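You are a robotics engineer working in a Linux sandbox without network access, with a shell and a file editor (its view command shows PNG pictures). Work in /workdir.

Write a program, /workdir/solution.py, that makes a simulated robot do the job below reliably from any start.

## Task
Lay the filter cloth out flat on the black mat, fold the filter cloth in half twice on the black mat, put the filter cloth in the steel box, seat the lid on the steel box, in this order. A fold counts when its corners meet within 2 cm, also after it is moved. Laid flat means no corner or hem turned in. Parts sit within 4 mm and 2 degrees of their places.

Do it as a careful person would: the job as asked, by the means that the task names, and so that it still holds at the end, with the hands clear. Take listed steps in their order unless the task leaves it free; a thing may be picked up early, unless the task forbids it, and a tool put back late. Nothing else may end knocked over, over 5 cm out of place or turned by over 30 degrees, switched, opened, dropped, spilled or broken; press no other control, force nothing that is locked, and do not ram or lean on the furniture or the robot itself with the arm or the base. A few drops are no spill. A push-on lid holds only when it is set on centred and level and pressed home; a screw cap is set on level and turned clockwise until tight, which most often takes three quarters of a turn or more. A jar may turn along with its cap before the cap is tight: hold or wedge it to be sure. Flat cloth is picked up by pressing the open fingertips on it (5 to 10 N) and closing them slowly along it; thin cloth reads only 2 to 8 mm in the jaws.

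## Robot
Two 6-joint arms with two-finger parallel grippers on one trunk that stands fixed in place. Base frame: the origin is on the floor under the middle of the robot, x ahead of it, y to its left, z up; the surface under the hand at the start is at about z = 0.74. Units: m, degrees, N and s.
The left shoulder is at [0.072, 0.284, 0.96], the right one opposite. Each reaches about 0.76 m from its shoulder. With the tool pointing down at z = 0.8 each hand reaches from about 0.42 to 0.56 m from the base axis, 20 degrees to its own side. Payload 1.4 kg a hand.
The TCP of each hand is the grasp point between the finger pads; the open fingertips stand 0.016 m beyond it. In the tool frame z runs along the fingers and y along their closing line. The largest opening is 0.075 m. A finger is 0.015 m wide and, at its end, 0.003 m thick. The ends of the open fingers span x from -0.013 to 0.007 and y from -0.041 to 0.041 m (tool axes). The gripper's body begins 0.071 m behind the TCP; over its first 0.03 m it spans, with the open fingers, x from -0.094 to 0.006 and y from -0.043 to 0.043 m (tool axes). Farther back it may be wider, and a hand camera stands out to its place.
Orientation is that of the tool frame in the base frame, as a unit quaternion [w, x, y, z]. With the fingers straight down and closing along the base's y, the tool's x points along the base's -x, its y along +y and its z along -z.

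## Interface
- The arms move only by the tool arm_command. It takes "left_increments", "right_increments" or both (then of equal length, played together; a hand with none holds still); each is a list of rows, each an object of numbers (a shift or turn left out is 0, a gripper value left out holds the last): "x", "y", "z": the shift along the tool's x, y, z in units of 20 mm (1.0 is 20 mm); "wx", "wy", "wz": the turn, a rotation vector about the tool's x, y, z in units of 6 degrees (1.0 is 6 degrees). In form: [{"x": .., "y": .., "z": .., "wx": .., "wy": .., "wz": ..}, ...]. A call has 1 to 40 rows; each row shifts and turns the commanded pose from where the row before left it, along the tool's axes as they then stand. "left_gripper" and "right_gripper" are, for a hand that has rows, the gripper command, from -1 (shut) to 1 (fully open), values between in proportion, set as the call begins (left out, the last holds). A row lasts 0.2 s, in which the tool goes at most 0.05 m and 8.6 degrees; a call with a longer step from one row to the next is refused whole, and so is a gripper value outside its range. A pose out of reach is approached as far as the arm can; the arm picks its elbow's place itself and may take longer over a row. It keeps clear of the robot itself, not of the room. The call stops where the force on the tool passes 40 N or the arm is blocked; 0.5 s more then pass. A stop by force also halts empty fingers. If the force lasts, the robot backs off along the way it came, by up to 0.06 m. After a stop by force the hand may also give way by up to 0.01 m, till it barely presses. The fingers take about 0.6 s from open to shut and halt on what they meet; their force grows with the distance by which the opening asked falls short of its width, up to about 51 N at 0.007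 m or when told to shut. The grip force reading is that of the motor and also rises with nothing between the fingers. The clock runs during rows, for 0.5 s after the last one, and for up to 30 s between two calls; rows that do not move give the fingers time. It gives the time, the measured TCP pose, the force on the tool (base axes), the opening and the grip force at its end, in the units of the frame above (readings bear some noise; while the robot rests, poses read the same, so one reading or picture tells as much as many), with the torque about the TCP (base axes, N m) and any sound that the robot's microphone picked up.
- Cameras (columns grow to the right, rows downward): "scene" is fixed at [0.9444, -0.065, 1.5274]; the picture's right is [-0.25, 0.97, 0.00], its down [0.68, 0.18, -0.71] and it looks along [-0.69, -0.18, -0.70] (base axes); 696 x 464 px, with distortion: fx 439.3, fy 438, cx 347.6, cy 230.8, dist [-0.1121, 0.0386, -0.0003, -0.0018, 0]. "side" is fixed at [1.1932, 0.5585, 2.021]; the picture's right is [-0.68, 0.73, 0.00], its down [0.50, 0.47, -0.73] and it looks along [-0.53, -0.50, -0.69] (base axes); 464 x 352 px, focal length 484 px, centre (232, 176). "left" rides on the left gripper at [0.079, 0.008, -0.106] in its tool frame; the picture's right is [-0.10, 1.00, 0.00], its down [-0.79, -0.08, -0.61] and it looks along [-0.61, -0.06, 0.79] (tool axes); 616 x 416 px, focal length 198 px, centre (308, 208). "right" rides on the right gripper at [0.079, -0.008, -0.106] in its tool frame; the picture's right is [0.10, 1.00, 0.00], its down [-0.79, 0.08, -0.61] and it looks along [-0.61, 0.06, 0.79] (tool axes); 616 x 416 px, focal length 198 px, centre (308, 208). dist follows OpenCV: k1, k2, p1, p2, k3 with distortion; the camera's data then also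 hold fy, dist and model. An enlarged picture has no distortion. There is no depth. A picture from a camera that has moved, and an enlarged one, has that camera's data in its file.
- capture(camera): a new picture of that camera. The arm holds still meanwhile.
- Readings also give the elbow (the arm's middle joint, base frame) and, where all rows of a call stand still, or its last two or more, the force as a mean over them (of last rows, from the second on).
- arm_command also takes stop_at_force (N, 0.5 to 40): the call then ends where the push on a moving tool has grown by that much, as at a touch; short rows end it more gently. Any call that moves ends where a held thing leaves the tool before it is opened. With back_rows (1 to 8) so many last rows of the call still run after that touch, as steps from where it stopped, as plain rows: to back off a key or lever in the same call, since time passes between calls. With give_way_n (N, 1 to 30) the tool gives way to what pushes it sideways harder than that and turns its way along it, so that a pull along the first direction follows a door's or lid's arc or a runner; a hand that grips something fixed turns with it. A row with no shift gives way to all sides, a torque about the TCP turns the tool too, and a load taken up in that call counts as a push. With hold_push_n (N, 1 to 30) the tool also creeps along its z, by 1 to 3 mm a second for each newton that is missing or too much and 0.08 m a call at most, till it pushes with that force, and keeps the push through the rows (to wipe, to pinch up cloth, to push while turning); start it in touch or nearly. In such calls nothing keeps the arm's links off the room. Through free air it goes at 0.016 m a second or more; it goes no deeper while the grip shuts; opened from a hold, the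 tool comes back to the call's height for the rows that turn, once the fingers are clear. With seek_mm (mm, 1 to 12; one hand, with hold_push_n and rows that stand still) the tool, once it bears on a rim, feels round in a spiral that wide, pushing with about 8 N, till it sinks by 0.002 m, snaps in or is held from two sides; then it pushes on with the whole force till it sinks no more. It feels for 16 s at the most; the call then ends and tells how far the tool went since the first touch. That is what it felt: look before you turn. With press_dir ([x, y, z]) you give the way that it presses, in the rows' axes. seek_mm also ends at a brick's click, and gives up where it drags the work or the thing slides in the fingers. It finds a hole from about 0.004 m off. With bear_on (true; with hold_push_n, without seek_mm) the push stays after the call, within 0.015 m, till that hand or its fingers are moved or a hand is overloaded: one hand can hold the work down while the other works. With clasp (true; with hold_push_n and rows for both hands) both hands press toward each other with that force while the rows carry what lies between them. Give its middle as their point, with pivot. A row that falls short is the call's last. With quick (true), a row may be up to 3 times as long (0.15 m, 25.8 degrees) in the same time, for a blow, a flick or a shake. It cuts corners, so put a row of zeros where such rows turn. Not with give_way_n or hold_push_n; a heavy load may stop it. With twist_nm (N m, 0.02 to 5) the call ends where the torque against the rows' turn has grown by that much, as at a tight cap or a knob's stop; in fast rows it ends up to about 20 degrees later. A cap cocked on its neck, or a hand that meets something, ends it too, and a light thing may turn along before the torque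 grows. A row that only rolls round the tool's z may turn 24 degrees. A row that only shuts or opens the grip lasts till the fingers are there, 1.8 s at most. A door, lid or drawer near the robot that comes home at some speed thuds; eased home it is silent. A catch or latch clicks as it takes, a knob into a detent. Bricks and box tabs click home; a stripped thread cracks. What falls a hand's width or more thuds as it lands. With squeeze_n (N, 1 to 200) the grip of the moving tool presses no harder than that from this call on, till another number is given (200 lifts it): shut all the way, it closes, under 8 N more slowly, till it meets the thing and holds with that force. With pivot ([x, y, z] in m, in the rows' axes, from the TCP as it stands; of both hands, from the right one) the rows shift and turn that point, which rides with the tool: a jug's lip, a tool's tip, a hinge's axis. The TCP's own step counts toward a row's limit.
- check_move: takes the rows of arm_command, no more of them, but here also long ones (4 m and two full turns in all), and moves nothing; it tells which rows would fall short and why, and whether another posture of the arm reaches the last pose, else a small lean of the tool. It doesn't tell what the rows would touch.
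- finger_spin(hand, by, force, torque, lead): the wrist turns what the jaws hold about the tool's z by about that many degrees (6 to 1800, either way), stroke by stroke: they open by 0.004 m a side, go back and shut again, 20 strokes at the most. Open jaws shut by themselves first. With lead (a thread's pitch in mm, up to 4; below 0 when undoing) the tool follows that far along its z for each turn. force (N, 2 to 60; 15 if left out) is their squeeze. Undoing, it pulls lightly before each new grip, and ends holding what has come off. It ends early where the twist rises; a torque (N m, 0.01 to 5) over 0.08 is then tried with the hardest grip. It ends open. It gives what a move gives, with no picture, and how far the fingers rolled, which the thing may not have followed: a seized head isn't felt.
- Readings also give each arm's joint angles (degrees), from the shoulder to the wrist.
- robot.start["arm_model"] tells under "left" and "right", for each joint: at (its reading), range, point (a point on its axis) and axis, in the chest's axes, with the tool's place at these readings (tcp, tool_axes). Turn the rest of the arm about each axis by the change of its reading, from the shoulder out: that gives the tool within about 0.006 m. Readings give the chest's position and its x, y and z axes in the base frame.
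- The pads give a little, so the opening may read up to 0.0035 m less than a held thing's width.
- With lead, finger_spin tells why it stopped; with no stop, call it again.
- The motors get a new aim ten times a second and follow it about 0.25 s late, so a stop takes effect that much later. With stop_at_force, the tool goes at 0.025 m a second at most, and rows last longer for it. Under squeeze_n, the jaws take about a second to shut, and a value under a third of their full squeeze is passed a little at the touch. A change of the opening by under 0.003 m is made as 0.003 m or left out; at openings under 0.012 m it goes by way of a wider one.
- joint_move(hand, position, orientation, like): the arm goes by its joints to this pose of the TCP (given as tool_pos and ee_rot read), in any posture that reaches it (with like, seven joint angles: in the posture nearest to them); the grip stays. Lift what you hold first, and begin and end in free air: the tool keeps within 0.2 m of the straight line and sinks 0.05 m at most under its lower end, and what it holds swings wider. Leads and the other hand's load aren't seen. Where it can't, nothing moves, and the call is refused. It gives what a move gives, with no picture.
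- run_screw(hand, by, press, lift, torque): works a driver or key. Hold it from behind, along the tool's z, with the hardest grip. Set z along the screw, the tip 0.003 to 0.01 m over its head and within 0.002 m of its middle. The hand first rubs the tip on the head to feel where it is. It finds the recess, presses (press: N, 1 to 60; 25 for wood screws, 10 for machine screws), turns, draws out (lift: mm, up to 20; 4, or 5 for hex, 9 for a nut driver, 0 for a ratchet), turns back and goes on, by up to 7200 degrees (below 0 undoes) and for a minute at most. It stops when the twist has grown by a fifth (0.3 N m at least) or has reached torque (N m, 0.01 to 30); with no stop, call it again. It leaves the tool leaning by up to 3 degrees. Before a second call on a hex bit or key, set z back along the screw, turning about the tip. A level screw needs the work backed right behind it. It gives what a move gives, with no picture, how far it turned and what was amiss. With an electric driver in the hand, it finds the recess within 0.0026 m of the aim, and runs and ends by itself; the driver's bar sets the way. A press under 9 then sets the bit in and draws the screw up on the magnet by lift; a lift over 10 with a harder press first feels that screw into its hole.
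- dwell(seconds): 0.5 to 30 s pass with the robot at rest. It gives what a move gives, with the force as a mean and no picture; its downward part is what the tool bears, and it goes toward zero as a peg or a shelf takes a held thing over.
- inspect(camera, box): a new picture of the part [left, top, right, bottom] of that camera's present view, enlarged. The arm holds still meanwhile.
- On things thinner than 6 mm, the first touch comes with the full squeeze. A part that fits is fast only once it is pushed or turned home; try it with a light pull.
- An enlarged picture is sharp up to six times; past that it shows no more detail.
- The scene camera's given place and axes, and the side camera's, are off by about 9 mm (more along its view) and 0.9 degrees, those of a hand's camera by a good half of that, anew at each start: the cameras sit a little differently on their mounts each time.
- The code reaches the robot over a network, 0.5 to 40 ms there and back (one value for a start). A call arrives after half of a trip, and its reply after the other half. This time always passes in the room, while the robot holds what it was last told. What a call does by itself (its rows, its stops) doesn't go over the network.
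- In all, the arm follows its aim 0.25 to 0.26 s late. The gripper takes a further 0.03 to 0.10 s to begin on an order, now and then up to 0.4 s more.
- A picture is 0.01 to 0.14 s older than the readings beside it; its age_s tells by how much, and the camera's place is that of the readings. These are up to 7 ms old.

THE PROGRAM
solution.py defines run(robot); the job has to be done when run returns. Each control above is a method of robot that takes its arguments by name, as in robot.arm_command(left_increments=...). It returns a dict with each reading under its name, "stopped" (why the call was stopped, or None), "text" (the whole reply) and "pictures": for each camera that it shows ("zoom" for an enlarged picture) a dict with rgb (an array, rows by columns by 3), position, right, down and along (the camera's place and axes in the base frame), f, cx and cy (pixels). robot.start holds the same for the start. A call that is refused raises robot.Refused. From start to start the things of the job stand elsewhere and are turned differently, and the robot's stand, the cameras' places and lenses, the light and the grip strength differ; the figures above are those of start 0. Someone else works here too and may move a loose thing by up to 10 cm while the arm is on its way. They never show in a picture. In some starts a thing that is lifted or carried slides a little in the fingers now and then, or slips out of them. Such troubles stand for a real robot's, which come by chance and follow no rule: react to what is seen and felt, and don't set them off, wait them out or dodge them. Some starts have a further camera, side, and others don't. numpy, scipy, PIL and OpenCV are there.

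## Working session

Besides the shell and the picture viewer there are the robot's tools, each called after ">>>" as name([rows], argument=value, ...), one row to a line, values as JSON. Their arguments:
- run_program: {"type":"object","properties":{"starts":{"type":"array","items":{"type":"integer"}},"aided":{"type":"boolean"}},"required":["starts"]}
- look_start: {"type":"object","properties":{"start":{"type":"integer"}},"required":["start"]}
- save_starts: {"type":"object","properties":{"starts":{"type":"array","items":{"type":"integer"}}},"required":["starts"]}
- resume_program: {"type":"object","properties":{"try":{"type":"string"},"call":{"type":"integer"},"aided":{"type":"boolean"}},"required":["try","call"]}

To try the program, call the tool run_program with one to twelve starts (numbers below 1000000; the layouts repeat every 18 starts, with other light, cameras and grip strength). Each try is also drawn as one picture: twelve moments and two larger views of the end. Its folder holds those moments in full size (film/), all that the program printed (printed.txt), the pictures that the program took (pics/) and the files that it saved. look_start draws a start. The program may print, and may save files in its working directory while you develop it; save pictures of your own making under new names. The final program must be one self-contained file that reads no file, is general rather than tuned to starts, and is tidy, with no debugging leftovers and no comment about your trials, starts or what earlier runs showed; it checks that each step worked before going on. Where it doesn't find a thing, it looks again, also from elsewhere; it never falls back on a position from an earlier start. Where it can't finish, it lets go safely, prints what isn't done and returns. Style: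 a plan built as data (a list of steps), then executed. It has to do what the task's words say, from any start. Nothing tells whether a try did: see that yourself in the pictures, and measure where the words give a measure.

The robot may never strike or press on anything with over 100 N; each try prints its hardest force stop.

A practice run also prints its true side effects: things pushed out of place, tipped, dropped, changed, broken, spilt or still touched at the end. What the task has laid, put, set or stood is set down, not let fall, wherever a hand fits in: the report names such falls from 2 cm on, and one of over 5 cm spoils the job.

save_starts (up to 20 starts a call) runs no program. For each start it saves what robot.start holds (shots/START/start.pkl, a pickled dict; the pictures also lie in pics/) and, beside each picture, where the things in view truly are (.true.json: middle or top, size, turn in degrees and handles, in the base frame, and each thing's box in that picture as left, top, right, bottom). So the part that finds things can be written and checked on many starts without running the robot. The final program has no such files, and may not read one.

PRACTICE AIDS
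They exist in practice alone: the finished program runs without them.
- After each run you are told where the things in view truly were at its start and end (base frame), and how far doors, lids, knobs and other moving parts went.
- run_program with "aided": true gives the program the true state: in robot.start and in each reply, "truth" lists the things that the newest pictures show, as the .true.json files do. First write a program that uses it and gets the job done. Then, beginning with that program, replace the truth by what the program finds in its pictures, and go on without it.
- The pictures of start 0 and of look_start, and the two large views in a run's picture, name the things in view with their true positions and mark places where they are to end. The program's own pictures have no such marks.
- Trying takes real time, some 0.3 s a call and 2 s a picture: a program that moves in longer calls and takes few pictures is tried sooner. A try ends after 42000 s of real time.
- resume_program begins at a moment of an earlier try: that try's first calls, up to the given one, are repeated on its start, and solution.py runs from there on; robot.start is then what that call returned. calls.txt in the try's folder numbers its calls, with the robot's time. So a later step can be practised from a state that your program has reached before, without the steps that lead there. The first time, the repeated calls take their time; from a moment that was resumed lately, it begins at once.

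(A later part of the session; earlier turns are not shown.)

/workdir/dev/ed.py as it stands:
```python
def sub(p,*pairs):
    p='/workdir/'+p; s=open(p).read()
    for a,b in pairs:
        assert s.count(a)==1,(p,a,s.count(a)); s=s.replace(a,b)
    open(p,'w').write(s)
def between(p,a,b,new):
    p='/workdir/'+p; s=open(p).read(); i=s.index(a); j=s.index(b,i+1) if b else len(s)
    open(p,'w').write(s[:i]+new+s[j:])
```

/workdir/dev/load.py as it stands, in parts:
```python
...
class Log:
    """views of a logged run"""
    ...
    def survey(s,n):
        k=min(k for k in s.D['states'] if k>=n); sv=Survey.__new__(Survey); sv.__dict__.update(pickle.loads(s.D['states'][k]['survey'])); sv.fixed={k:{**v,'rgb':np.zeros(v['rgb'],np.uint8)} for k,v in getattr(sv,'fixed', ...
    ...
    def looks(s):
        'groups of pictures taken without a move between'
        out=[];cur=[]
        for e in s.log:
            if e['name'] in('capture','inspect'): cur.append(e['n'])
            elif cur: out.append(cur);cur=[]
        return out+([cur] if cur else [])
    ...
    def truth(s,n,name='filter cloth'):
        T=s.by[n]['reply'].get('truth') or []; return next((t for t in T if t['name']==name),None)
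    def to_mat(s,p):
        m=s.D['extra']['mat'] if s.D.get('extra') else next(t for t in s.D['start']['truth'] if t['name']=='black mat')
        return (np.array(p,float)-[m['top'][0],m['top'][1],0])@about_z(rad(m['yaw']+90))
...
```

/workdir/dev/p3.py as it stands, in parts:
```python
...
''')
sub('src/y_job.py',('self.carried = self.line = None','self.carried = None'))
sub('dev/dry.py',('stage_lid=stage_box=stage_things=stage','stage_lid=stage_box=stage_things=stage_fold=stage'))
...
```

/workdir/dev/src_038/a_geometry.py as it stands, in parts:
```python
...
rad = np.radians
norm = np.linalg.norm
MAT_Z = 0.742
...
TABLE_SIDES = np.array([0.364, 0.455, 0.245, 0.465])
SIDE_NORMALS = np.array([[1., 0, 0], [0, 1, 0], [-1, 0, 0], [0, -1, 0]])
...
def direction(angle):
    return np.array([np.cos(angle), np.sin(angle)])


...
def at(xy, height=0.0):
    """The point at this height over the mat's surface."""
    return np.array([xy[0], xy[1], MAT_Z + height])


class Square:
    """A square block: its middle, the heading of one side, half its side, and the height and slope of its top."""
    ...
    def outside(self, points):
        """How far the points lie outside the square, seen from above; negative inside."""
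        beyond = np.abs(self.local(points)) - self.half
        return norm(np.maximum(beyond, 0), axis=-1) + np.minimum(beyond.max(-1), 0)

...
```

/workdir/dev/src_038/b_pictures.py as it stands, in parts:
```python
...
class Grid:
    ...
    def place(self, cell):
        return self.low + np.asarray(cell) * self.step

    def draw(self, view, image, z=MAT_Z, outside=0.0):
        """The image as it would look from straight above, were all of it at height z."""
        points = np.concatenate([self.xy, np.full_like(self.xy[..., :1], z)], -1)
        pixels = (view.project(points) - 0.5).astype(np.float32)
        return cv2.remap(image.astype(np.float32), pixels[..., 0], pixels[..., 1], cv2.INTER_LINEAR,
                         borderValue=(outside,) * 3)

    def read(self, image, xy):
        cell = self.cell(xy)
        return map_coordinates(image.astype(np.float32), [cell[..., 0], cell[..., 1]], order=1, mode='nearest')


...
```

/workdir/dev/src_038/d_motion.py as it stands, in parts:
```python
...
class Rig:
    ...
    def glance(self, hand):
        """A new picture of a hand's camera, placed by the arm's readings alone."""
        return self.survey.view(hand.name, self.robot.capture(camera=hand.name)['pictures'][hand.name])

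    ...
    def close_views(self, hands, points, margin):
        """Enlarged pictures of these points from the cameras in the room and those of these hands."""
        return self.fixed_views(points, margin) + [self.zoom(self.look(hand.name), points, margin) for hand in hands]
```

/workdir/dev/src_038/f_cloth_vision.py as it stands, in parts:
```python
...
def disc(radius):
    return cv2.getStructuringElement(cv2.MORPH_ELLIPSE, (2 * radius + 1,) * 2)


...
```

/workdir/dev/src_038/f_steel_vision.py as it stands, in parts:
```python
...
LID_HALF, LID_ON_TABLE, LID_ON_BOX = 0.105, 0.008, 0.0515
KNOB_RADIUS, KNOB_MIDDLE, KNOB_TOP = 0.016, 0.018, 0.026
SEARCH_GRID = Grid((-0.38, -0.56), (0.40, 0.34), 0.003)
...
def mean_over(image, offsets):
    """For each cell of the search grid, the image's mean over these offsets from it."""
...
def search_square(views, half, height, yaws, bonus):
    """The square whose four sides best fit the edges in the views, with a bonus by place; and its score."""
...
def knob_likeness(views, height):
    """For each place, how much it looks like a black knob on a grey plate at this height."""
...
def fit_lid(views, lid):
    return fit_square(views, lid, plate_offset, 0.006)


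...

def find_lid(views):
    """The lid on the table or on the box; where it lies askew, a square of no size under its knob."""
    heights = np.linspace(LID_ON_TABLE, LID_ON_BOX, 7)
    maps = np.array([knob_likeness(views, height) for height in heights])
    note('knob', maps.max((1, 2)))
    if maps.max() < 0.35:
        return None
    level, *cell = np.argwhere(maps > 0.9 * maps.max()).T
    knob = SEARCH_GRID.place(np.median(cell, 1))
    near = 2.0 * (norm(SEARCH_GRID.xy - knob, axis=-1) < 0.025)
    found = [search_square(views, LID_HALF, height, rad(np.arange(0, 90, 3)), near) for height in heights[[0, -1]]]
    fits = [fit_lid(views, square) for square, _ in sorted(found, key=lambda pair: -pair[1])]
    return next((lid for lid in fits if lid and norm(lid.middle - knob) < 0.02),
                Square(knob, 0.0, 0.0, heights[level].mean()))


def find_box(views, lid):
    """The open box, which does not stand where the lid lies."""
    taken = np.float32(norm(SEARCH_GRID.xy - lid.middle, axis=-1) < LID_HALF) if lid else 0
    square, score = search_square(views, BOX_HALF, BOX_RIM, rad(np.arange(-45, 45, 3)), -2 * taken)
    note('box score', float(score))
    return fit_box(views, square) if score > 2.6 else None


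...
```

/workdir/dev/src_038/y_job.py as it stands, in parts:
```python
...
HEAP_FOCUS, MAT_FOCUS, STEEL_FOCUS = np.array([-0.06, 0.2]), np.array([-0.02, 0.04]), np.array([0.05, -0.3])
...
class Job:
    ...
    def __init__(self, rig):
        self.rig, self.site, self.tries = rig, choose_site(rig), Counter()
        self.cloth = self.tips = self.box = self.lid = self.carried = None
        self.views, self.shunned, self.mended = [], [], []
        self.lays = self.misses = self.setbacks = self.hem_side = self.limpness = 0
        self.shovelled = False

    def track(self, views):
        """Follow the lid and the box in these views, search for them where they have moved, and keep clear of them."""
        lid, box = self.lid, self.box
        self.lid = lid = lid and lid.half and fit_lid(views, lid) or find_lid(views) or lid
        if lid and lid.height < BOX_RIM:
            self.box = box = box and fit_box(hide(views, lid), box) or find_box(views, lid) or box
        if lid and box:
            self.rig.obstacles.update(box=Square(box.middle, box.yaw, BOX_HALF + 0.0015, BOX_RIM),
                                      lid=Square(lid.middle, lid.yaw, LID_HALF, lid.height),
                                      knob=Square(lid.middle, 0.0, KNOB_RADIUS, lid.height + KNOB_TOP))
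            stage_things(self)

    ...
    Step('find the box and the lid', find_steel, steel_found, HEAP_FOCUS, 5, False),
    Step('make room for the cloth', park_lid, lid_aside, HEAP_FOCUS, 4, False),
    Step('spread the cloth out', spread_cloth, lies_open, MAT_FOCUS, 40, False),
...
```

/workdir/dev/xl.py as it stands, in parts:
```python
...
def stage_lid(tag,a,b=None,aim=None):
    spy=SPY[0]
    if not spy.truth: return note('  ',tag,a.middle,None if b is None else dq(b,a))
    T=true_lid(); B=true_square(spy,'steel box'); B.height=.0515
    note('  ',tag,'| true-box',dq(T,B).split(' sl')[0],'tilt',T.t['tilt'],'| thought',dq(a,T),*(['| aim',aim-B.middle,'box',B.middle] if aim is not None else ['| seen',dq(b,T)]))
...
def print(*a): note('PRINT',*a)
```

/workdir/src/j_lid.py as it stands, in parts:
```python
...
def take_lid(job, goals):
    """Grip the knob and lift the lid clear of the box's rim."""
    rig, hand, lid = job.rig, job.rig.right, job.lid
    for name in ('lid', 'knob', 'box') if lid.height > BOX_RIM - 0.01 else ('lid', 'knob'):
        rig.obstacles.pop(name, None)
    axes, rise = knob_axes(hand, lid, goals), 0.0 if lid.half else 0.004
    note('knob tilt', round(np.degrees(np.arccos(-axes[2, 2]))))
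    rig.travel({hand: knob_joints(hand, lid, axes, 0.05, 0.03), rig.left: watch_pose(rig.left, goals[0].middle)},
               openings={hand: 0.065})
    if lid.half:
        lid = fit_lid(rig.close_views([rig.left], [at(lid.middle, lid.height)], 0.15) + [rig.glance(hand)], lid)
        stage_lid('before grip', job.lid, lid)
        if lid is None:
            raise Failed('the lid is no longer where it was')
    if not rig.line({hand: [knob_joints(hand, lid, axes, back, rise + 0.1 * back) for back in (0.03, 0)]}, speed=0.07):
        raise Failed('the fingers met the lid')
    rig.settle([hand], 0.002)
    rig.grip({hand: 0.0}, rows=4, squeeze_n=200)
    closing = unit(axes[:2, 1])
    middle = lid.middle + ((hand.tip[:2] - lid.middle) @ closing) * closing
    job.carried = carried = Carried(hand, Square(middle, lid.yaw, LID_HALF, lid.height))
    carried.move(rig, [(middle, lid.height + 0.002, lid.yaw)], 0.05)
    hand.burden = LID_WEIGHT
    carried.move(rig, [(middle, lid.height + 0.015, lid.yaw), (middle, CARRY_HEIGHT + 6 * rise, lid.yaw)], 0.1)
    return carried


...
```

View /workdir/dev/t.png

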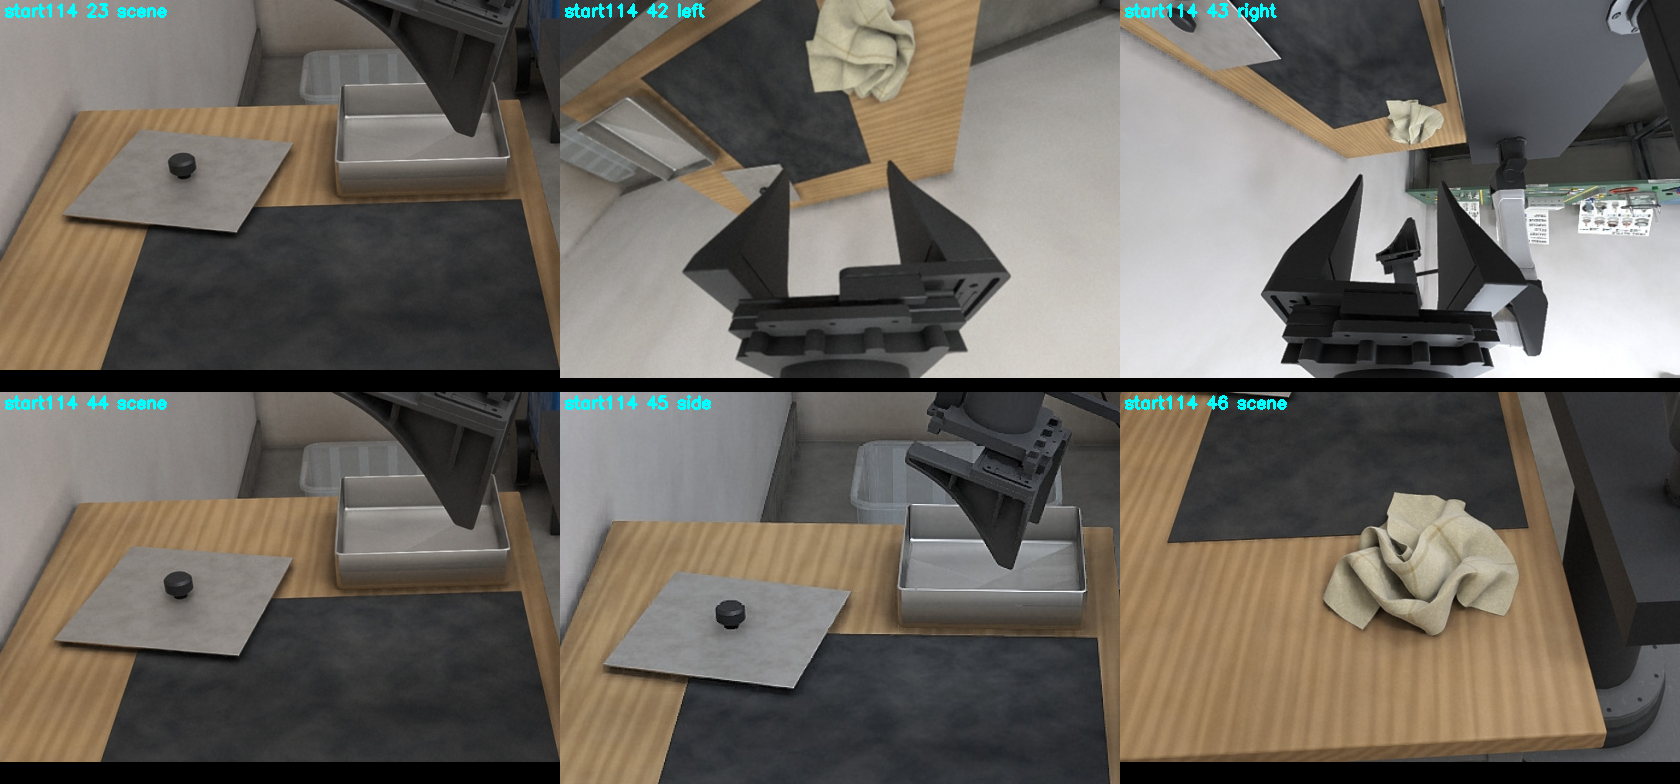

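```bash
cd /workdir && python3 - <<'E'
exec(open('dev/ed.py').read())
between('src/f_steel_vision.py','def knob_likeness','def side_profiles','''def knob_likeness(views, height):
    """For each place, how much it looks like a black knob with a grey plate all round it at this height."""
    ring = np.array([radius * direction(angle) for angle in np.arange(0, 6.2, 0.21) for radius in (0.06, 0.085)])
    total, weight = 0, 0.2
    for view in views:
        shown = SEARCH_GRID.draw(view, ~view.hidden, MAT_Z + height) > 0.99
        light, grey = (np.where(shown, SEARCH_GRID.draw(view, image, MAT_Z + height), unseen)
                       for image, unseen in ((view.logs[..., 1], 5.5), (view.grey(), 1.0)))
        plate = np.min([mean_over(light, sector) for sector in np.split(ring, 6)], 0)
        z = MAT_Z + height + KNOB_MIDDLE
        knob = cv2.blur(SEARCH_GRID.draw(view, view.logs[..., 1], z), (5, 5))
        usable = SEARCH_GRID.draw(view, ~view.hidden, z) > 0.99
        total = total + usable * mean_over(grey, ring) * np.clip((plate - knob) / 0.7, 0, 1)
        weight = weight + usable
    return total / weight


''')
E
cat > dev/an99.py <<'E'
exec(open('/workdir/dev/load.py').read())
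K=[]
def note(*a):
    if a[0]=='knob': K.append(a[1])
import re
for f in sorted(sum((glob.glob(f'/workdir/runs/{p}*/notes.txt') for p in sys.argv[1:]),[])):
    run=f.split('/')[3]
    try: G=Log(run)
    except Exception: continue
    ns=[int(m[1]) for l in open(f) if (m:=re.search(r'^\[(\d+) .*== area',l))]
    for n in sorted(set(ns[:2]+ns[-1:]+ns[len(ns)//2:len(ns)//2+1])):
        L=next(l for l in G.looks() if l[0]<=n<=l[-1]); nf=len(G.survey(n).fixed)
        V=[G.view(k) for k in L[2:2+nf]+L[:2]]; T=next((t for k in L for t in [G.truth(k,'lid')] if t),None)
        if T is None: T=next((t for k in L for t in G.by[k]['reply'].get('truth') or [] if 'lid' in t['name']),None)
        p=G.to_mat(T.get('middle') or T['top']); out=[]
        for W in (V,[v for v in V if v.camera!='side']):
            t=time.time(); lid=find_lid(W)
            m=knob_likeness(W,LID_ON_TABLE); far=m[norm(SEARCH_GRID.xy-p[:2],axis=-1)>.07].max()
            out.append('None' if lid is None else f'{np.round((lid.middle-p[:2])*1e3)} half {lid.half} h{lid.height*1e3:.0f} best {K[-1].max():.2f} far {far:.2f}')
        print(run,n,out,f'{time.time()-t:.1f}s',flush=True)
E
time python3 dev/an99.py 038
```

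```text
Traceback (most recent call last):
  File "/workdir/dev/an99.py", line 15, in <module>
    p=G.to_mat(T.get('middle') or T['top']); out=[]
                                  ~^^^^^^^
KeyError: 'top'

real	0m0.712s
user	0m0.784s
sys	0m0.088s
```

```bash
cd /workdir && cat dev/xl.py | head -30; ls dev/*.py | grep -v '/an\|/x[0-9]' | tr '\n' ' '; cat dev/build.py
```

```text
LIDS=np.array([[0.263, -0.644], [0.659, -0.388], [0.683, -0.403], [0.705, -0.352], [0.706, -0.343], [0.647, -0.348], [0.618, -0.231], [0.623, -0.29], [0.678, -0.251], [0.73, -0.211], [0.639, -0.254], [0.581, -0.254], [0.667, -0.355], [0.643, -0.302], [0.608, -0.395], [0.644, -0.39], [0.686, -0.363], [0.642, -0.254]])
def layout(spy):
    t=spy.thing('steel lid'); return int(norm(LIDS-t['centre'][:2],axis=1).argmin())
def last_truth(spy,name):
    return next((t for e in spy.log[::-1] for t in e['reply'].get('truth') or [] if t['name']==name),None) or next(t for t in spy.start['truth'] if t['name']==name)
def true_square(spy,name,half=.103,height=.048):
    t=last_truth(spy,name); return Square(to_mat(spy,t['centre']),rad(t['yaw']-spy.mat['yaw']),half,height)
VARIANT=dict(wide=.03,long=.035,fill=.8,swing=0)
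def fresh_truth(name):
    spy=SPY[0]
    for cam in (None,'scene','left','right'):
        if cam: spy.capture(camera=cam)
        for e in spy.log[::-1]:
            if e['name'] not in('capture','inspect'): break
            t=next((t for t in e['reply'].get('truth') or [] if t['name']==name),None)
            if t: return t
    return last_truth(spy,name)
def dq(s,T): return 'None' if s is None else f'{((s.middle-T.middle)*1e3).round(1)} {np.degrees(wrap(s.yaw-T.yaw,np.pi/2)):.1f}d z{(s.height-T.height)*1e3:.1f} sl{np.degrees(s.slope).round(1)}'
def true_lid():
    spy=SPY[0]; t=fresh_truth('steel lid'); s=Square(to_mat(spy,t['centre']),rad(t['yaw']-spy.mat['yaw']),.105,t['centre'][2]-.801+.0515); s.t=t; return s
def stage_lid(tag,a,b=None,aim=None):
    spy=SPY[0]
    if not spy.truth: return note('  ',tag,a.middle,None if b is None else dq(b,a))
    T=true_lid(); B=true_square(spy,'steel box'); B.height=.0515
    note('  ',tag,'| true-box',dq(T,B).split(' sl')[0],'tilt',T.t['tilt'],'| thought',dq(a,T),*(['| aim',aim-B.middle,'box',B.middle] if aim is not None else ['| seen',dq(b,T)]))
def stage_box(tag,b):
    if SPY[0].truth: note('  ',tag,dq(b,true_square(SPY[0],'steel box')))
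    else: note('  ',tag,b and b.middle)
def stage_things(job):
    spy=SPY[0]
dev/base0.py dev/build.py dev/calls.py dev/cond.py dev/dry.py dev/dry15.py dev/dry16.py dev/dry18.py dev/dry19.py dev/dry20.py dev/e1.py dev/ed.py dev/f1feas.py dev/f2l.py dev/fake.py dev/harness.py dev/k1.py dev/k2.py dev/k3.py dev/k4.py dev/k5.py dev/k6.py dev/k7.py dev/kin.py dev/lay.py dev/load.py dev/mont.py dev/p1.py dev/p2.py dev/p3.py dev/pl.py dev/pl2.py dev/pn.py dev/q1.py dev/q2.py dev/q3.py dev/q4.py dev/q5.py dev/q6.py dev/sh.py dev/sh2.py dev/sol_030.py dev/solution_x17.py dev/tile.py dev/tk.py dev/tk2.py dev/vis0.py dev/xc.py dev/xh.py dev/xl.py dev/xp.py dev/xs.py # build.py exp.py [run_dir call]...  -> dev solution ; build.py final -> final solution
import sys,glob,pickle,base64,zlib
src=''.join(open(f).read() for f in sorted(glob.glob('/workdir/src/[a-y]_*.py')))
if sys.argv[1]=='final':
    out=''.join(l for l in (src+open('/workdir/src/z_run.py').read()).splitlines(True) if not l.lstrip().startswith(('note(','stage(','stage_')))
else:
    res=None
    if len(sys.argv)>2:
        R=[]
        for run,n in zip(sys.argv[2::2],map(int,sys.argv[3::2])):
            D=pickle.load(open(f'/workdir/runs/{run}/log.pkl','rb'))
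            st={k:v for k,v in D['start'].items() if k not in('pictures','text')}; T={t['name']:t for t in st.get('truth') or []}
            for e in D['log']:
                if e['n']<=n: st.update({k:v for k,v in e['reply'].items() if k not in('pictures','text')}); T.update({t['name']:t for t in e['reply'].get('truth') or []})
            st['truth']=list(T.values())
            if 'mat' not in st: st['mat']=next((t for t in D['start'].get('truth',[]) if t['name']=='black mat'),None)
            R.append((n,D['states'][n],st))
        res=base64.b64encode(zlib.compress(pickle.dumps(R))).decode()
    out=src+open('/workdir/dev/harness.py').read()+f'RESUME={res!r}\n'+open('/workdir/dev/xl.py').read()+open('/workdir/dev/xc.py').read()+open('/workdir/dev/xs.py').read()+open(sys.argv[1]).read()
compile(out,'s','exec');open('/workdir/solution.py','w').write(out)
```

```bash
cd /workdir && sed -i "s/T.get('middle') or T\['top'\]/T['centre']/" dev/an99.py && time python3 dev/an99.py 038
```

```text
038_start111 26 ['[ 1. -0.] half 0.105 h9 best 0.94 far 0.44', '[1. 0.] half 0.105 h9 best 0.91 far 0.57'] 2.1s
038_start111 50 ['[0. 0.] half 0.105 h7 best 0.91 far 0.45', '[0. 0.] half 0.105 h8 best 0.88 far 0.57'] 2.2s
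038_start111 196 ['[-0. -0.] half 0.105 h7 best 0.94 far 0.52', '[ 0. -1.] half 0.105 h7 best 0.91 far 0.63'] 2.2s
038_start111 406 ['[-0. -1.] half 0.105 h52 best 0.94 far 0.49', '[-0. -1.] half 0.105 h51 best 0.91 far 0.79'] 2.1s
038_start112 26 ['[1. 1.] half 0.105 h8 best 0.94 far 0.33', '[1. 1.] half 0.105 h8 best 0.91 far 0.48'] 2.1s
038_start112 50 ['[1. 0.] half 0.105 h8 best 0.94 far 0.39', '[1. 0.] half 0.105 h8 best 0.91 far 0.62'] 2.1s
038_start112 278 ['[1. 0.] half 0.105 h8 best 0.94 far 0.36', '[ 1. -0.] half 0.105 h7 best 0.91 far 0.61'] 2.1s
038_start112 481 ['[1. 0.] half 0.105 h8 best 0.94 far 0.38', '[1. 0.] half 0.105 h8 best 0.91 far 0.61'] 2.2s
038_start113 26 ['[ 0. -1.] half 0.105 h7 best 0.91 far 0.44', '[ 2. 32.] half 0.0 h28 best 0.84 far 0.57'] 2.2s
038_start113 47 ['[ 0. -1.] half 0.105 h7 best 0.94 far 0.54', '[ 1. -1.] half 0.105 h7 best 0.91 far 0.63'] 2.2s
038_start113 197 ['[ 0. -1.] half 0.105 h7 best 0.94 far 0.53', '[ 1. -1.] half 0.105 h7 best 0.91 far 0.63'] 2.1s
038_start113 304 ['[ 1. -1.] half 0.105 h52 best 0.95 far 0.61', '[ 1. -1.] half 0.105 h52 best 0.94 far 0.88'] 2.2s
038_start114 26 ['[1. 0.] half 0.105 h9 best 0.94 far 0.79', '[0. 0.] half 0.105 h9 best 0.91 far 0.79'] 2.2s
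038_start114 47 ['[1. 1.] half 0.105 h9 best 0.94 far 0.79', '[1. 1.] half 0.105 h9 best 0.91 far 0.79'] 2.2s
038_start114 63 ['[1. 0.] half 0.105 h9 best 0.94 far 0.79', '[1. 0.] half 0.105 h9 best 0.91 far 0.79'] 2.2s
038_start114 92 ['[1. 0.] half 0.105 h9 best 0.94 far 0.80', '[1. 1.] half 0.105 h9 best 0.91 far 0.79'] 2.2s
038_start115 26 ['[ 1. -0.] half 0.105 h7 best 0.94 far 0.70', '[ 1. -0.] half 0.105 h7 best 0.91 far 0.76'] 2.1s
038_start115 47 ['[ 1. -0.] half 0.105 h7 best 0.94 far 0.71', '[1. 0.] half 0.105 h7 best 0.91 far 0.75'] 2.1s
038_start115 142 ['[ 1. -0.] half 0.105 h7 best 0.94 far 0.70', '[1. 0.] half 0.105 h8 best 0.91 far 0.74'] 2.2s
038_start115 315 ['[-0. -1.] half 0.105 h52 best 0.95 far 0.71', '[ 0. -1.] half 0.105 h52 best 0.94 far 0.88'] 2.2s
038_start117 26 ['[ 1. -0.] half 0.105 h8 best 0.94 far 0.41', '[1. 0.] half 0.105 h8 best 0.91 far 0.59'] 2.4s
038_start117 47 ['[ 1. -0.] half 0.105 h8 best 0.94 far 0.39', '[ 2. -1.] half 0.105 h7 best 0.91 far 0.57'] 2.1s
038_start117 313 ['[ 1. -1.] half 0.105 h8 best 0.94 far 0.39', '[ 2. -1.] half 0.105 h7 best 0.91 far 0.53'] 2.1s
038_start117 500 ['[ 1. -1.] half 0.105 h8 best 0.94 far 0.38', '[ 2. -1.] half 0.105 h8 best 0.91 far 0.45'] 2.2s
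038_start119 26 ['[0. 1.] half 0.105 h9 best 0.94 far 0.65', '[0. 2.] half 0.105 h10 best 0.91 far 0.75'] 2.1s
038_start119 48 ['[0. 0.] half 0.105 h7 best 0.91 far 0.65', '[-2. 31.] half 0.0 h28 best 0.91 far 0.74'] 2.1s
038_start119 306 ['[0. 0.] half 0.105 h7 best 0.94 far 0.65', '[ 0. -0.] half 0.105 h7 best 0.91 far 0.72'] 2.1s
038_start119 517 ['[0. 0.] half 0.105 h8 best 0.94 far 0.65', '[ 0. -0.] half 0.105 h7 best 0.91 far 0.71'] 2.2s
038_start120 26 ['[ 0. -1.] half 0.105 h7 best 0.91 far 0.67', '[ 0. -0.] half 0.105 h6 best 0.83 far 0.67'] 2.2s
038_start120 50 ['[ 0. -1.] half 0.105 h7 best 0.94 far 0.72', '[-0. -1.] half 0.105 h7 best 0.91 far 0.65'] 2.2s
038_start120 210 ['[-0. -1.] half 0.105 h7 best 0.94 far 0.66', '[-0. -1.] half 0.105 h8 best 0.91 far 0.66'] 2.2s
038_start120 390 ['[ 0. -2.] half 0.105 h53 best 0.95 far 0.86', '[ 0. -1.] half 0.105 h52 best 0.94 far 0.86'] 2.3s
038_start122 26 ['[ 1. -1.] half 0.105 h6 best 0.91 far 0.74', '[ 0. 35.] half 0.0 h30 best 0.83 far 0.65'] 2.2s
038_start122 47 ['[ 1. -1.] half 0.105 h6 best 0.94 far 0.76', '[ 1. -1.] half 0.105 h6 best 0.91 far 0.76'] 2.4s
038_start122 197 ['[ 1. -1.] half 0.105 h6 best 0.94 far 0.79', '[ 1. -0.] half 0.105 h7 best 0.91 far 0.76'] 2.4s
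038_start122 439 ['[ 0. -2.] half 0.105 h51 best 0.94 far 0.91', '[ -5. 494.] half 0.0 h36 best 0.91 far 0.91'] 2.3s
038_start124 26 ['[0. 0.] half 0.105 h9 best 0.94 far 0.48', '[-0.  1.] half 0.105 h9 best 0.91 far 0.55'] 2.3s
038_start124 47 ['[0. 0.] half 0.105 h9 best 0.94 far 0.43', '[0. 0.] half 0.105 h9 best 0.91 far 0.67'] 2.3s
038_start124 280 ['[0. 0.] half 0.105 h9 best 0.94 far 0.43', '[0. 1.] half 0.105 h9 best 0.91 far 0.68'] 2.3s
038_start124 451 ['[ 0. -0.] half 0.105 h9 best 0.94 far 0.42', '[ 0. -0.] half 0.105 h9 best 0.91 far 0.65'] 2.3s
038_start125 26 ['[ 0. -0.] half 0.105 h8 best 0.95 far 0.44', '[1. 0.] half 0.105 h8 best 0.94 far 0.67'] 2.3s
038_start125 47 ['[ 0. -0.] half 0.105 h8 best 0.94 far 0.52', '[ 1. -0.] half 0.105 h8 best 0.91 far 0.74'] 2.3s
038_start125 206 ['[ 0. -0.] half 0.105 h8 best 0.94 far 0.48', '[ 0. -0.] half 0.105 h8 best 0.91 far 0.72'] 2.3s
038_start125 396 ['[ 0. -0.] half 0.105 h8 best 0.94 far 0.50', '[ 1. -0.] half 0.105 h8 best 0.91 far 0.72'] 2.4s
real	3m43.178s
user	3m43.079s
sys	0m0.232s
```

```bash
cd /workdir && grep -n "TABLE_SIDES\|SIDE_NORMALS\|class Square" -A1 src/a_geometry.py src/c_survey.py src/b_pictures.py | head -30; sed -n '/^class Square/,/^def /p' src/a_geometry.py; cat src/e_setup.py src/z_run.py
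```

```text
src/a_geometry.py:24:TABLE_SIDES = np.array([0.364, 0.455, 0.245, 0.465])
src/a_geometry.py:25:SIDE_NORMALS = np.array([[1., 0, 0], [0, 1, 0], [-1, 0, 0], [0, -1, 0]])
src/a_geometry.py-26-UP = np.array([0., 0, 1])
--
src/a_geometry.py:77:class Square:
src/a_geometry.py-78-    """A square block: its middle, the heading of one side, half its side, and the height and slope of its top."""
--
src/c_survey.py:29:        parts = [('stand', stand, [0.03, 0.03, rad(3)]), ('table', TABLE_SIDES, [0.008] * 4),
src/c_survey.py-30-                 ('scene', np.zeros(6), camera), ('side', np.zeros(6), camera),
--
src/c_survey.py:129:                moved = ((side >= 4) * (trial[6:] - found_at)[side % 4])[:, None] * SIDE_NORMALS[side % 4]
src/c_survey.py-130-                return ((view.project(found[:, 1:4] + moved, pose(trial)) - found[:, 4:6]) * found[:, 6:]).sum(1)
--
src/b_pictures.py:115:        beyond = (xy @ SIDE_NORMALS[:, :2].T - TABLE_SIDES).max(-1)
src/b_pictures.py-116-        mat = (np.abs(xy) < MAT_HALF).all(-1)
--
src/b_pictures.py:153:        outward, along = SIDE_NORMALS[side % 4], SIDE_NORMALS[(side + 1) % 4]
src/b_pictures.py-154-        if side >= 4 and view.place @ outward > sides[side % 4] - 0.01:
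class Square:
    """A square block: its middle, the heading of one side, half its side, and the height and slope of its top."""

    def __init__(self, middle, yaw, half, height=0.0, slope=(0.0, 0.0)):
        self.middle, self.yaw, self.half, self.height = np.array(middle[:2]), wrap(yaw, np.pi / 2), half, height
        self.slope = np.array(slope)

    def top(self, xy):
        """The points of its top's plane over these places."""
        return np.concatenate([xy, MAT_Z + self.height + (xy - self.middle) @ self.slope[:, None]], -1)

    def local(self, points):
        return (np.asarray(points)[..., :2] - self.middle) @ about_z(self.yaw)[:2, :2]

    def corners(self):
        return self.middle + self.half * np.array([[1, 1], [-1, 1], [-1, -1], [1, -1]]) @ about_z(-self.yaw)[:2, :2]

    def outside(self, points):
        """How far the points lie outside the square, seen from above; negative inside."""
        beyond = np.abs(self.local(points)) - self.half
        return norm(np.maximum(beyond, 0), axis=-1) + np.minimum(beyond.max(-1), 0)

    def gaps(self, balls):
        """How far each ball (x, y, z, radius) is from the walls."""
        return np.hypot(self.outside(balls), np.maximum(balls[:, 2] - MAT_Z - self.height, 0)) - balls[:, 3]


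# ---------------------------------------------------------------- arm kinematics

SHOULDER_OFFSET, UPPER_ARM, FOREARM, FOREARM_BEND, WRIST_LINK = 0.02, 0.264, 0.25224, rad(13.76), 0.074
WRIST_TO_TCP = np.array([0.044, 0, 0.1663])
TCP_TO_TIP = np.array([-0.001, 0, 0.0185])
FINGERS_DOWN = np.diag([-1., 1, -1])
JOINT_LOW = rad([-140, -80, 26, -84, -80, -113])
JOINT_HIGH = rad([140, 112, 168, 84, 80, 113])


def chain(q):


# ---------------------------------------------------------------- getting ready

def start_survey(robot):
    """Find the mat and fit the fixed cameras to it."""
    pictures = dict(robot.start['pictures'])
    fixed = [name for name in ('scene', 'side') if name in pictures]
    for camera in fixed * 3:
        view = View(camera, pictures[camera])
        mat = find_mat(view)
        if mat is not None:
            break
        pictures[camera] = robot.capture(camera=camera)['pictures'][camera]
    else:
        raise Failed('the mat is not in view')
    survey = Survey(robot.start, *mat)
    survey.white[camera] = view.white
    for camera in fixed:
        view = survey.view(camera, pictures[camera])
        measure_white(view)
        survey.register(view)
        measure_white(view)
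        survey.white[camera] = view.white
        survey.fixed[camera] = pictures[camera]
    return survey


def survey_poses(hand):
    """Poses high over the table from which the hand's camera sees the sides of the mat."""
    middle = hand.outward((0, 0))
    inward = -1 if hand.name == 'left' else 1
    poses = []
    for swing, reach, height, tilt, roll in ((-18, 0.33, 0.27, 8, 25), (-12, 0.42, 0.20, 12, -20),
                                             (-25, 0.47, 0.16, 20, 60), (-22, 0.40, 0.25, 42, 0)):
        way = middle + inward * rad(swing)
        poses.append(hand.reach(at(hand.foot[:2] + reach * direction(way), height),
                                grip_axes(way + inward * rad(roll), rad(tilt), way)))
    return poses


def learn_arms(rig):
    """Show each hand's camera the mat from several poses."""
    views = {hand: [] for hand in rig.hands}
    for poses in zip(*[survey_poses(hand) for hand in rig.hands]):
        rig.swing(dict(zip(rig.hands, poses)))
        for hand in rig.hands:
            view = rig.look(hand.name)
            if view.registered and measure_white(view):
                rig.survey.white[hand.name] = view.white
            views[hand].append(view)
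    for hand in rig.hands:
        rig.survey.register_fingers(hand.name, views[hand])


def run(robot):
    left = PLAN
    try:
        rig = Rig(robot, start_survey(robot))
        learn_arms(rig)
        left = execute(Job(rig), PLAN)
    except (Failed, robot.Refused) as trouble:
        print(trouble)
    print('Not done: ' + '; '.join(step.name for step in left) if left else 'Done.')
```

```bash
cd /workdir && python3 - <<'E'
exec(open('dev/ed.py').read())
between('src/f_steel_vision.py','def find_lid','def find_box','''def find_lid(views, box):
    """The lid on the table or on the box; where it lies askew on the box, a square of no size under its knob."""
    heights = np.linspace(LID_ON_TABLE, LID_ON_BOX, 5)
    on_table = (SEARCH_GRID.xy @ SIDE_NORMALS[:, :2].T < TABLE_SIDES - 0.04).all(-1)
    maps = np.array([knob_likeness(views, height) * on_table for height in heights])
    note('knob', maps.max((1, 2)))
    found = []
    for height, likeness in zip(heights[[0, -1]], maps[[0, -1]]):
        near = cv2.dilate(np.uint8(likeness > max(0.75 * maps.max(), 0.35)), disc(4))
        found.append((*search_square(views, LID_HALF, height, rad(np.arange(0, 90, 3)), 2.0 * near), near))
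    for square, _, near in sorted(found, key=lambda row: -row[1]):
        lid = fit_lid(views, square)
        if lid and SEARCH_GRID.read(near, lid.middle[None])[0] > 0.5:
            return lid
    maps = maps * (box.outside(SEARCH_GRID.xy) < 0.03 if box else 0)
    level, *cell = np.argwhere(maps > max(0.9 * maps.max(), 0.5)).T
    return Square(SEARCH_GRID.place(np.median(cell, 1)), 0.0, 0.0, heights[level].mean()) if len(level) else None


''')
sub('src/y_job.py',("find_lid(views) or lid","find_lid(views, box) or lid"),("lid_aside, HEAP_FOCUS, 4,","lid_aside, HEAP_FOCUS, 6,"),
 ("self.lays = self.misses = self.setbacks = self.hem_side = self.limpness = 0","self.lays = self.misses = self.setbacks = self.hem_side = 0"))
sub('src/j_lid.py',("""        lid = fit_lid(rig.close_views([rig.left], [at(lid.middle, lid.height)], 0.15) + [rig.glance(hand)], lid)
        stage_lid('before grip', job.lid, lid)
        if lid is None:
""","""        views = rig.close_views([rig.left], [at(lid.middle, lid.height)], 0.17) + [rig.glance(hand)]
        lid = fit_lid(views, lid)
        stage_lid('before grip', job.lid, lid)
        if lid is None:
            job.lid = find_lid(views, job.box) or job.lid
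"""))
E
sed -i "s/lid=find_lid(W)/lid=find_lid(W,Square([-.1,-.317],0,BOX_HALF))/; s/m=knob_likeness(W,LID_ON_TABLE); far=.*/far=0/; s/sorted(set(ns\[:2\]+ns\[-1:\]+ns\[len(ns)\/\/2:len(ns)\/\/2+1\]))/sorted(set(ns[:2]+ns[-1:]))/" dev/an99.py; time python3 dev/an99.py 038 | cut -c1-140
```

```text
038_start111 26 ['[ 1. -0.] half 0.105 h9 best 0.94 far 0.00', '[1. 0.] half 0.105 h9 best 0.91 far 0.00'] 1.7s
038_start111 50 ['[0. 0.] half 0.105 h7 best 0.91 far 0.00', '[0. 0.] half 0.105 h8 best 0.88 far 0.00'] 2.3s
038_start111 406 ['[-0. -1.] half 0.105 h52 best 0.94 far 0.00', '[-0. -1.] half 0.105 h51 best 0.91 far 0.00'] 1.7s
038_start112 26 ['[1. 1.] half 0.105 h8 best 0.94 far 0.00', '[1. 1.] half 0.105 h8 best 0.91 far 0.00'] 1.7s
038_start112 50 ['[1. 0.] half 0.105 h8 best 0.94 far 0.00', '[1. 0.] half 0.105 h8 best 0.91 far 0.00'] 1.7s
038_start112 481 ['[1. 0.] half 0.105 h8 best 0.94 far 0.00', '[1. 0.] half 0.105 h8 best 0.91 far 0.00'] 1.7s
038_start113 26 ['[ 0. -1.] half 0.105 h7 best 0.91 far 0.00', '[ 1. -1.] half 0.105 h7 best 0.84 far 0.00'] 1.7s
038_start113 47 ['[ 0. -1.] half 0.105 h7 best 0.94 far 0.00', '[ 1. -1.] half 0.105 h7 best 0.91 far 0.00'] 1.7s
038_start113 304 ['[ 1. -1.] half 0.105 h52 best 0.95 far 0.00', '[ 1. -1.] half 0.105 h52 best 0.94 far 0.00'] 1.7s
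038_start114 26 ['[1. 0.] half 0.105 h9 best 0.94 far 0.00', '[0. 0.] half 0.105 h9 best 0.91 far 0.00'] 1.7s
038_start114 47 ['[1. 1.] half 0.105 h9 best 0.94 far 0.00', '[1. 1.] half 0.105 h9 best 0.91 far 0.00'] 1.7s
038_start114 92 ['[1. 0.] half 0.105 h9 best 0.94 far 0.00', '[1. 1.] half 0.105 h9 best 0.91 far 0.00'] 1.7s
038_start115 26 ['[ 1. -0.] half 0.105 h7 best 0.94 far 0.00', '[ 1. -0.] half 0.105 h7 best 0.91 far 0.00'] 1.7s
038_start115 47 ['[ 1. -0.] half 0.105 h7 best 0.94 far 0.00', '[1. 0.] half 0.105 h7 best 0.91 far 0.00'] 1.7s
038_start115 315 ['[-0. -1.] half 0.105 h52 best 0.95 far 0.00', '[ 0. -1.] half 0.105 h52 best 0.94 far 0.00'] 1.7s
038_start117 26 ['[ 1. -0.] half 0.105 h8 best 0.94 far 0.00', '[1. 0.] half 0.105 h8 best 0.91 far 0.00'] 1.7s
038_start117 47 ['[ 1. -0.] half 0.105 h8 best 0.94 far 0.00', '[ 2. -1.] half 0.105 h7 best 0.91 far 0.00'] 1.7s
038_start117 500 ['[ 1. -1.] half 0.105 h8 best 0.94 far 0.00', '[ 2. -1.] half 0.105 h8 best 0.91 far 0.00'] 1.8s
038_start119 26 ['[0. 1.] half 0.105 h9 best 0.94 far 0.00', '[0. 2.] half 0.105 h10 best 0.91 far 0.00'] 1.7s
038_start119 48 ['[0. 0.] half 0.105 h7 best 0.91 far 0.00', '[0. 1.] half 0.105 h8 best 0.91 far 0.00'] 1.7s
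038_start119 517 ['[0. 0.] half 0.105 h8 best 0.94 far 0.00', '[ 0. -0.] half 0.105 h7 best 0.91 far 0.00'] 1.8s
038_start120 26 ['[ 0. -1.] half 0.105 h7 best 0.91 far 0.00', '[ 0. -0.] half 0.105 h6 best 0.83 far 0.00'] 1.7s
038_start120 50 ['[ 0. -1.] half 0.105 h7 best 0.94 far 0.00', '[-0. -1.] half 0.105 h7 best 0.91 far 0.00'] 1.8s
038_start120 390 ['[ 0. -2.] half 0.105 h53 best 0.95 far 0.00', '[ 0. -1.] half 0.105 h52 best 0.94 far 0.00'] 1.7s
038_start122 26 ['[ 1. -1.] half 0.105 h6 best 0.91 far 0.00', '[ 1. -0.] half 0.105 h7 best 0.83 far 0.00'] 1.7s
038_start122 47 ['[ 1. -1.] half 0.105 h6 best 0.94 far 0.00', '[ 1. -1.] half 0.105 h6 best 0.91 far 0.00'] 1.8s
038_start122 439 ['[ 0. -2.] half 0.105 h51 best 0.94 far 0.00', '[ 1. -1.] half 0.105 h52 best 0.91 far 0.00'] 1.8s
038_start124 26 ['[0. 0.] half 0.105 h9 best 0.94 far 0.00', '[-0.  1.] half 0.105 h9 best 0.91 far 0.00'] 1.9s
038_start124 47 ['[0. 0.] half 0.105 h9 best 0.94 far 0.00', '[0. 0.] half 0.105 h9 best 0.91 far 0.00'] 1.8s
038_start124 451 ['[ 0. -0.] half 0.105 h9 best 0.94 far 0.00', '[ 0. -0.] half 0.105 h9 best 0.91 far 0.00'] 2.1s
038_start125 26 ['[ 0. -0.] half 0.105 h8 best 0.95 far 0.00', '[1. 0.] half 0.105 h8 best 0.94 far 0.00'] 1.8s
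038_start125 47 ['[ 0. -0.] half 0.105 h8 best 0.94 far 0.00', '[ 1. -0.] half 0.105 h8 best 0.91 far 0.00'] 1.7s
038_start125 396 ['[ 0. -0.] half 0.105 h8 best 0.94 far 0.00', '[ 1. -0.] half 0.105 h8 best 0.91 far 0.00'] 1.7s
real	2m12.668s
user	2m12.577s
sys	0m0.236s
```

```bash
cd /workdir && cat dev/cond.py | head -30; grep -v "TIP\|miss \[\|swept\|held \|LEFT\|anchor\|press " runs/038_start119/notes.txt | cut -c1-210 | head -90
```

```text
import sys,re
for run in sys.argv[1:]:
    out=[]; 
    for l in open(f'/workdir/runs/{run}/notes.txt'):
        m=re.match(r'\[(\d+) (\d+)s\] (.*)',l)
        if not m: out.append(l.rstrip()[:100]); continue
        n,t,s=m.groups()
        if s.startswith('####'):
            w=s.split(); tag={'spread':'S','lay':'M' if 'corners' in s else 'S','find':'F','turn':'T','make':'P','put':'BOX','seat':'LID'}.get(w[1],'F2' if 'again' in s else 'F1'); cur=f'{tag}@{n}'; out.append(cur)
        elif s.startswith('== area'):
            o=re.search(r'open ([\d.]+)',s); D=re.search(r'D (\[.*\])',s)
            if o:
                D=eval(D.group(1)); out[-1]+=f'={float(o.group(1))*100:.0f}'+(f'{D[:2]}' if out[-1].startswith('F1') else f'{D}' if out[-1].startswith(('F2','BOX')) else '')
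        elif s.startswith('PRINT'): out[-1]+='<'+s.split(': ')[-1][:28]+'>'
        elif 'aim failed' in s: out[-1]+='(aim)'
        elif s.startswith('!!') and 'out of reach' not in s: out[-1]+='{'+s[3:50]+'}'
        elif s.startswith('taut'): out[-1]+='h'
        elif s.strip().startswith('held'): out[-1]+='.'
    print(run[3:],' '.join(out).replace(', ',','))
[12 14s] #### find the box and the lid 1
[19 17s] knob [952, 952, 944, 572, 524, 606, 588]
[19 17s] box score 3.514
[26 24s] == area 0.0200 open 0.230 top 0.805 [[-21, 315, -1], [-38, 175, 1], [-40, 132, 1], [-108, 304, -1]] D [43, 88, 141, 147, 184, 185]
[26 24s] #### make room for the cloth 1
[26 24s] knob tilt 12
[32 30s]    before grip | true-box [251.  83.] 12.0d z-43.0 tilt 1 | thought [0.4 0.9] -0.1d z0.3 sl[0.1 0.4] | seen [ 1.  -1.1] -0.2d z-0.7 sl[ 0.2 -0.2]
[48 49s] == area 0.0199 open 0.230 top 0.805 [[-21, 315, -1], [-38, 175, 1], [-40, 132, 1], [-108, 304, -1]] D [43, 88, 141, 147, 184, 185]
[48 49s] knob [938, 909, 904, 572, 550, 580, 665]
[48 49s] #### spread the cloth out 1
[82 99s] == area 0.0430 open 0.450 top 0.776 [[161, -39, 1], [16, -59, 2], [-70, 135, 14], [-95, 93, 1]] D [51, 146, 188, 213, 288, 289]
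[82 99s] #### spread the cloth out 2
[82 99s] hem cost 3.498
[98 122s] taut 0.238 flips [np.False_, np.False_] [-48, -38]
[101 128s]    laid l w26 z15 pinch 26 tool [[-11, 23, 28]] r w18 z15 pinch 25 tool [[-3, 4, 3]]
[110 135s] == area 0.0916 open 0.890 top 0.766 [[199, -99, 4], [-118, -104, 1], [-93, 99, 3], [185, 188, 1]] D [205, 287, 292, 317, 353, 421]
[110 135s] quad sides [328, 290, 325, 246] bulge [31, 19, 6, 2] blunt [7, 6, 2, 13] angle [111, 84, 90, 88]
[110 135s] #### spread the cloth out 3
[110 135s] hem cost 2.522
[171 202s] == area 0.0913 open 0.890 top 0.765 [[209, -100, 1], [-106, -114, 1], [-86, 93, 2], [183, 184, 1]] D [208, 284, 285, 315, 353, 415]
[171 202s] quad sides [321, 288, 322, 250] bulge [35, 19, 7, 3] blunt [5, 7, 4, 9] angle [110, 89, 89, 88]
[171 202s] #### spread the cloth out 4
[171 202s] hem cost 8.744
[190 231s] taut 0.242 flips [np.False_, np.False_] [-13, -6]
[193 236s]    laid l w26 z16 pinch 30 tool [[17, -22, 27]] r w21 z17 pinch 29 tool [[0, -2, 2]]
[202 243s] == area 0.0899 open 0.870 top 0.770 [[198, -101, 1], [-116, -103, 1], [-99, 98, 2], [185, 183, 1]] D [202, 284, 296, 314, 358, 415]
[202 243s] quad sides [326, 287, 325, 248] bulge [25, 10, 6, 2] blunt [6, 5, 3, 14] angle [106, 93, 90, 89]
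[202 243s] #### spread the cloth out 5
[202 243s] hem cost 2.876
[251 303s] taut 0.295 flips [np.True_, np.True_] [1, -1]
[254 311s]    laid l w21 z21 pinch 24 tool [[1, 1, -3]] r w18 z20 pinch 29 tool [[9, -6, 1]]
[255 313s] !! left hand out of reach, approached as far as the arm can: row 1 (row 1: the arm can't take that pose from this posture; short by 0
[264 320s] == area 0.1031 open 0.980 top 0.754 [[-140, -138, 7], [173, -150, 10], [198, 162, 1], [-116, 163, 12]] D [302, 313, 313, 314, 426, 452]
[264 320s] quad sides [326, 315, 318, 318] bulge [6, 3, 2, 3] blunt [14, 0, 7, 5] angle [90, 92, 92, 92]
[264 320s] quad sides [326, 315, 318, 318] bulge [6, 3, 2, 3] blunt [14, 0, 7, 5] angle [90, 92, 92, 92]
[280 320s]   limpness [6, 14]
[280 320s] quad sides [326, 315, 318, 318] bulge [6, 3, 2, 3] blunt [14, 0, 7, 5] angle [90, 92, 92, 92]
[280 320s] #### lay its corners flat 1
[292 342s]    mended l w18 z17 pinch 25 tool [[6, -1, -11]]
[296 345s]   snap before_shovel pic295 [[-140, -135, 8], [171, -146, 10], [188, 172, 2], [-125, 170, 9]] D [305, 311, 313, 319, 433, 449] tips [-127, 182, 78] [-163, -479, 303] w [179, 177]
[306 358s] == area 0.1029 open 0.970 top 0.755 [[-158, -114, 8], [152, -118, 10], [163, 193, 1], [-151, 192, 9]] D [306, 310, 311, 314, 433, 444]
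[306 358s] quad sides [326, 314, 316, 319] bulge [5, 3, 3, 4] blunt [12, 0, 8, 6] angle [90, 92, 91, 94]
[322 358s]   limpness [-6, 8]
[322 358s] quad sides [326, 314, 316, 319] bulge [5, 3, 3, 4] blunt [12, 0, 8, 6] angle [90, 92, 91, 94]
[322 358s] #### lay its corners flat 2
[334 381s]    mended l w18 z22 pinch 28 tool [[5, -1, -11]]
[343 388s] == area 0.1033 open 0.980 top 0.754 [[-162, -114, 8], [152, -117, 10], [160, 196, 1], [-159, 196, 11]] D [310, 313, 314, 319, 441, 447]
[343 388s] quad sides [324, 317, 320, 312] bulge [6, 3, 4, 3] blunt [9, 0, 8, 4] angle [92, 91, 90, 96]
[359 388s]   limpness [-4, 5]
[359 388s] quad sides [324, 317, 320, 312] bulge [6, 3, 4, 3] blunt [9, 0, 8, 4] angle [92, 91, 90, 96]
[359 388s] quad sides [324, 317, 320, 312] bulge [6, 3, 4, 3] blunt [9, 0, 8, 4] angle [92, 91, 90, 96]
[359 388s] #### turn the cloth the right way 1
[364 399s] aim failed
[364 399s] PRINT turn the cloth the right way: the cloth cannot be turned over
[373 405s] == area 0.0569 open 0.980 top 0.754 [[-162, -114, 8], [152, -117, 10], [160, 196, 1], [-159, 196, 11]] D [310, 313, 314, 319, 441, 447]
[373 405s] #### spread the cloth out 6
[394 439s] == area 0.0344 open 0.390 top 0.777 [[50, 95, 1], [119, -88, 9], [91, -1, 1], [-19, 195, 9]] D [92, 104, 122, 196, 225, 315]
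[394 439s] #### spread the cloth out 7
[394 439s] hem cost 6.850
[414 467s] taut 0.370 flips [np.True_, np.False_] [1, -67]
[417 473s]    laid l w21 z13 pinch 26 tool [[-4, 0, -18]] r w21 z10 pinch 24 tool [[7, -5, -10]]
[426 480s] == area 0.0470 open 0.490 top 0.783 [[104, 55, 1], [-146, -88, 9], [61, 92, 10], [-109, 251, 12]] D [57, 233, 274, 288, 290, 341]
[426 480s] #### spread the cloth out 8
[426 480s] hem cost 3.234
[442 503s] taut 0.282 flips [np.True_, np.True_] [49, 89]
[445 510s]    laid l w16 z17 pinch 24 tool [[4, 0, -13]] r w26 z18 pinch 13 tool [[22, -13, -5]]
[446 512s] !! left hand out of reach, approached as far as the arm can: row 1 (row 1: the arm can't take that pose from this posture; short by 0
[455 518s] == area 0.0798 open 0.790 top 0.778 [[-121, 172, 1], [-101, -136, 34], [76, -127, 1], [198, 110, 6]] D [180, 267, 310, 325, 358, 388]
[455 518s] #### spread the cloth out 9
[455 518s] hem cost 7.424
[517 585s] == area 0.0799 open 0.790 top 0.776 [[-119, 172, 1], [-101, -136, 34], [78, -127, 2], [190, 103, 7]] D [182, 256, 310, 317, 358, 378]
```

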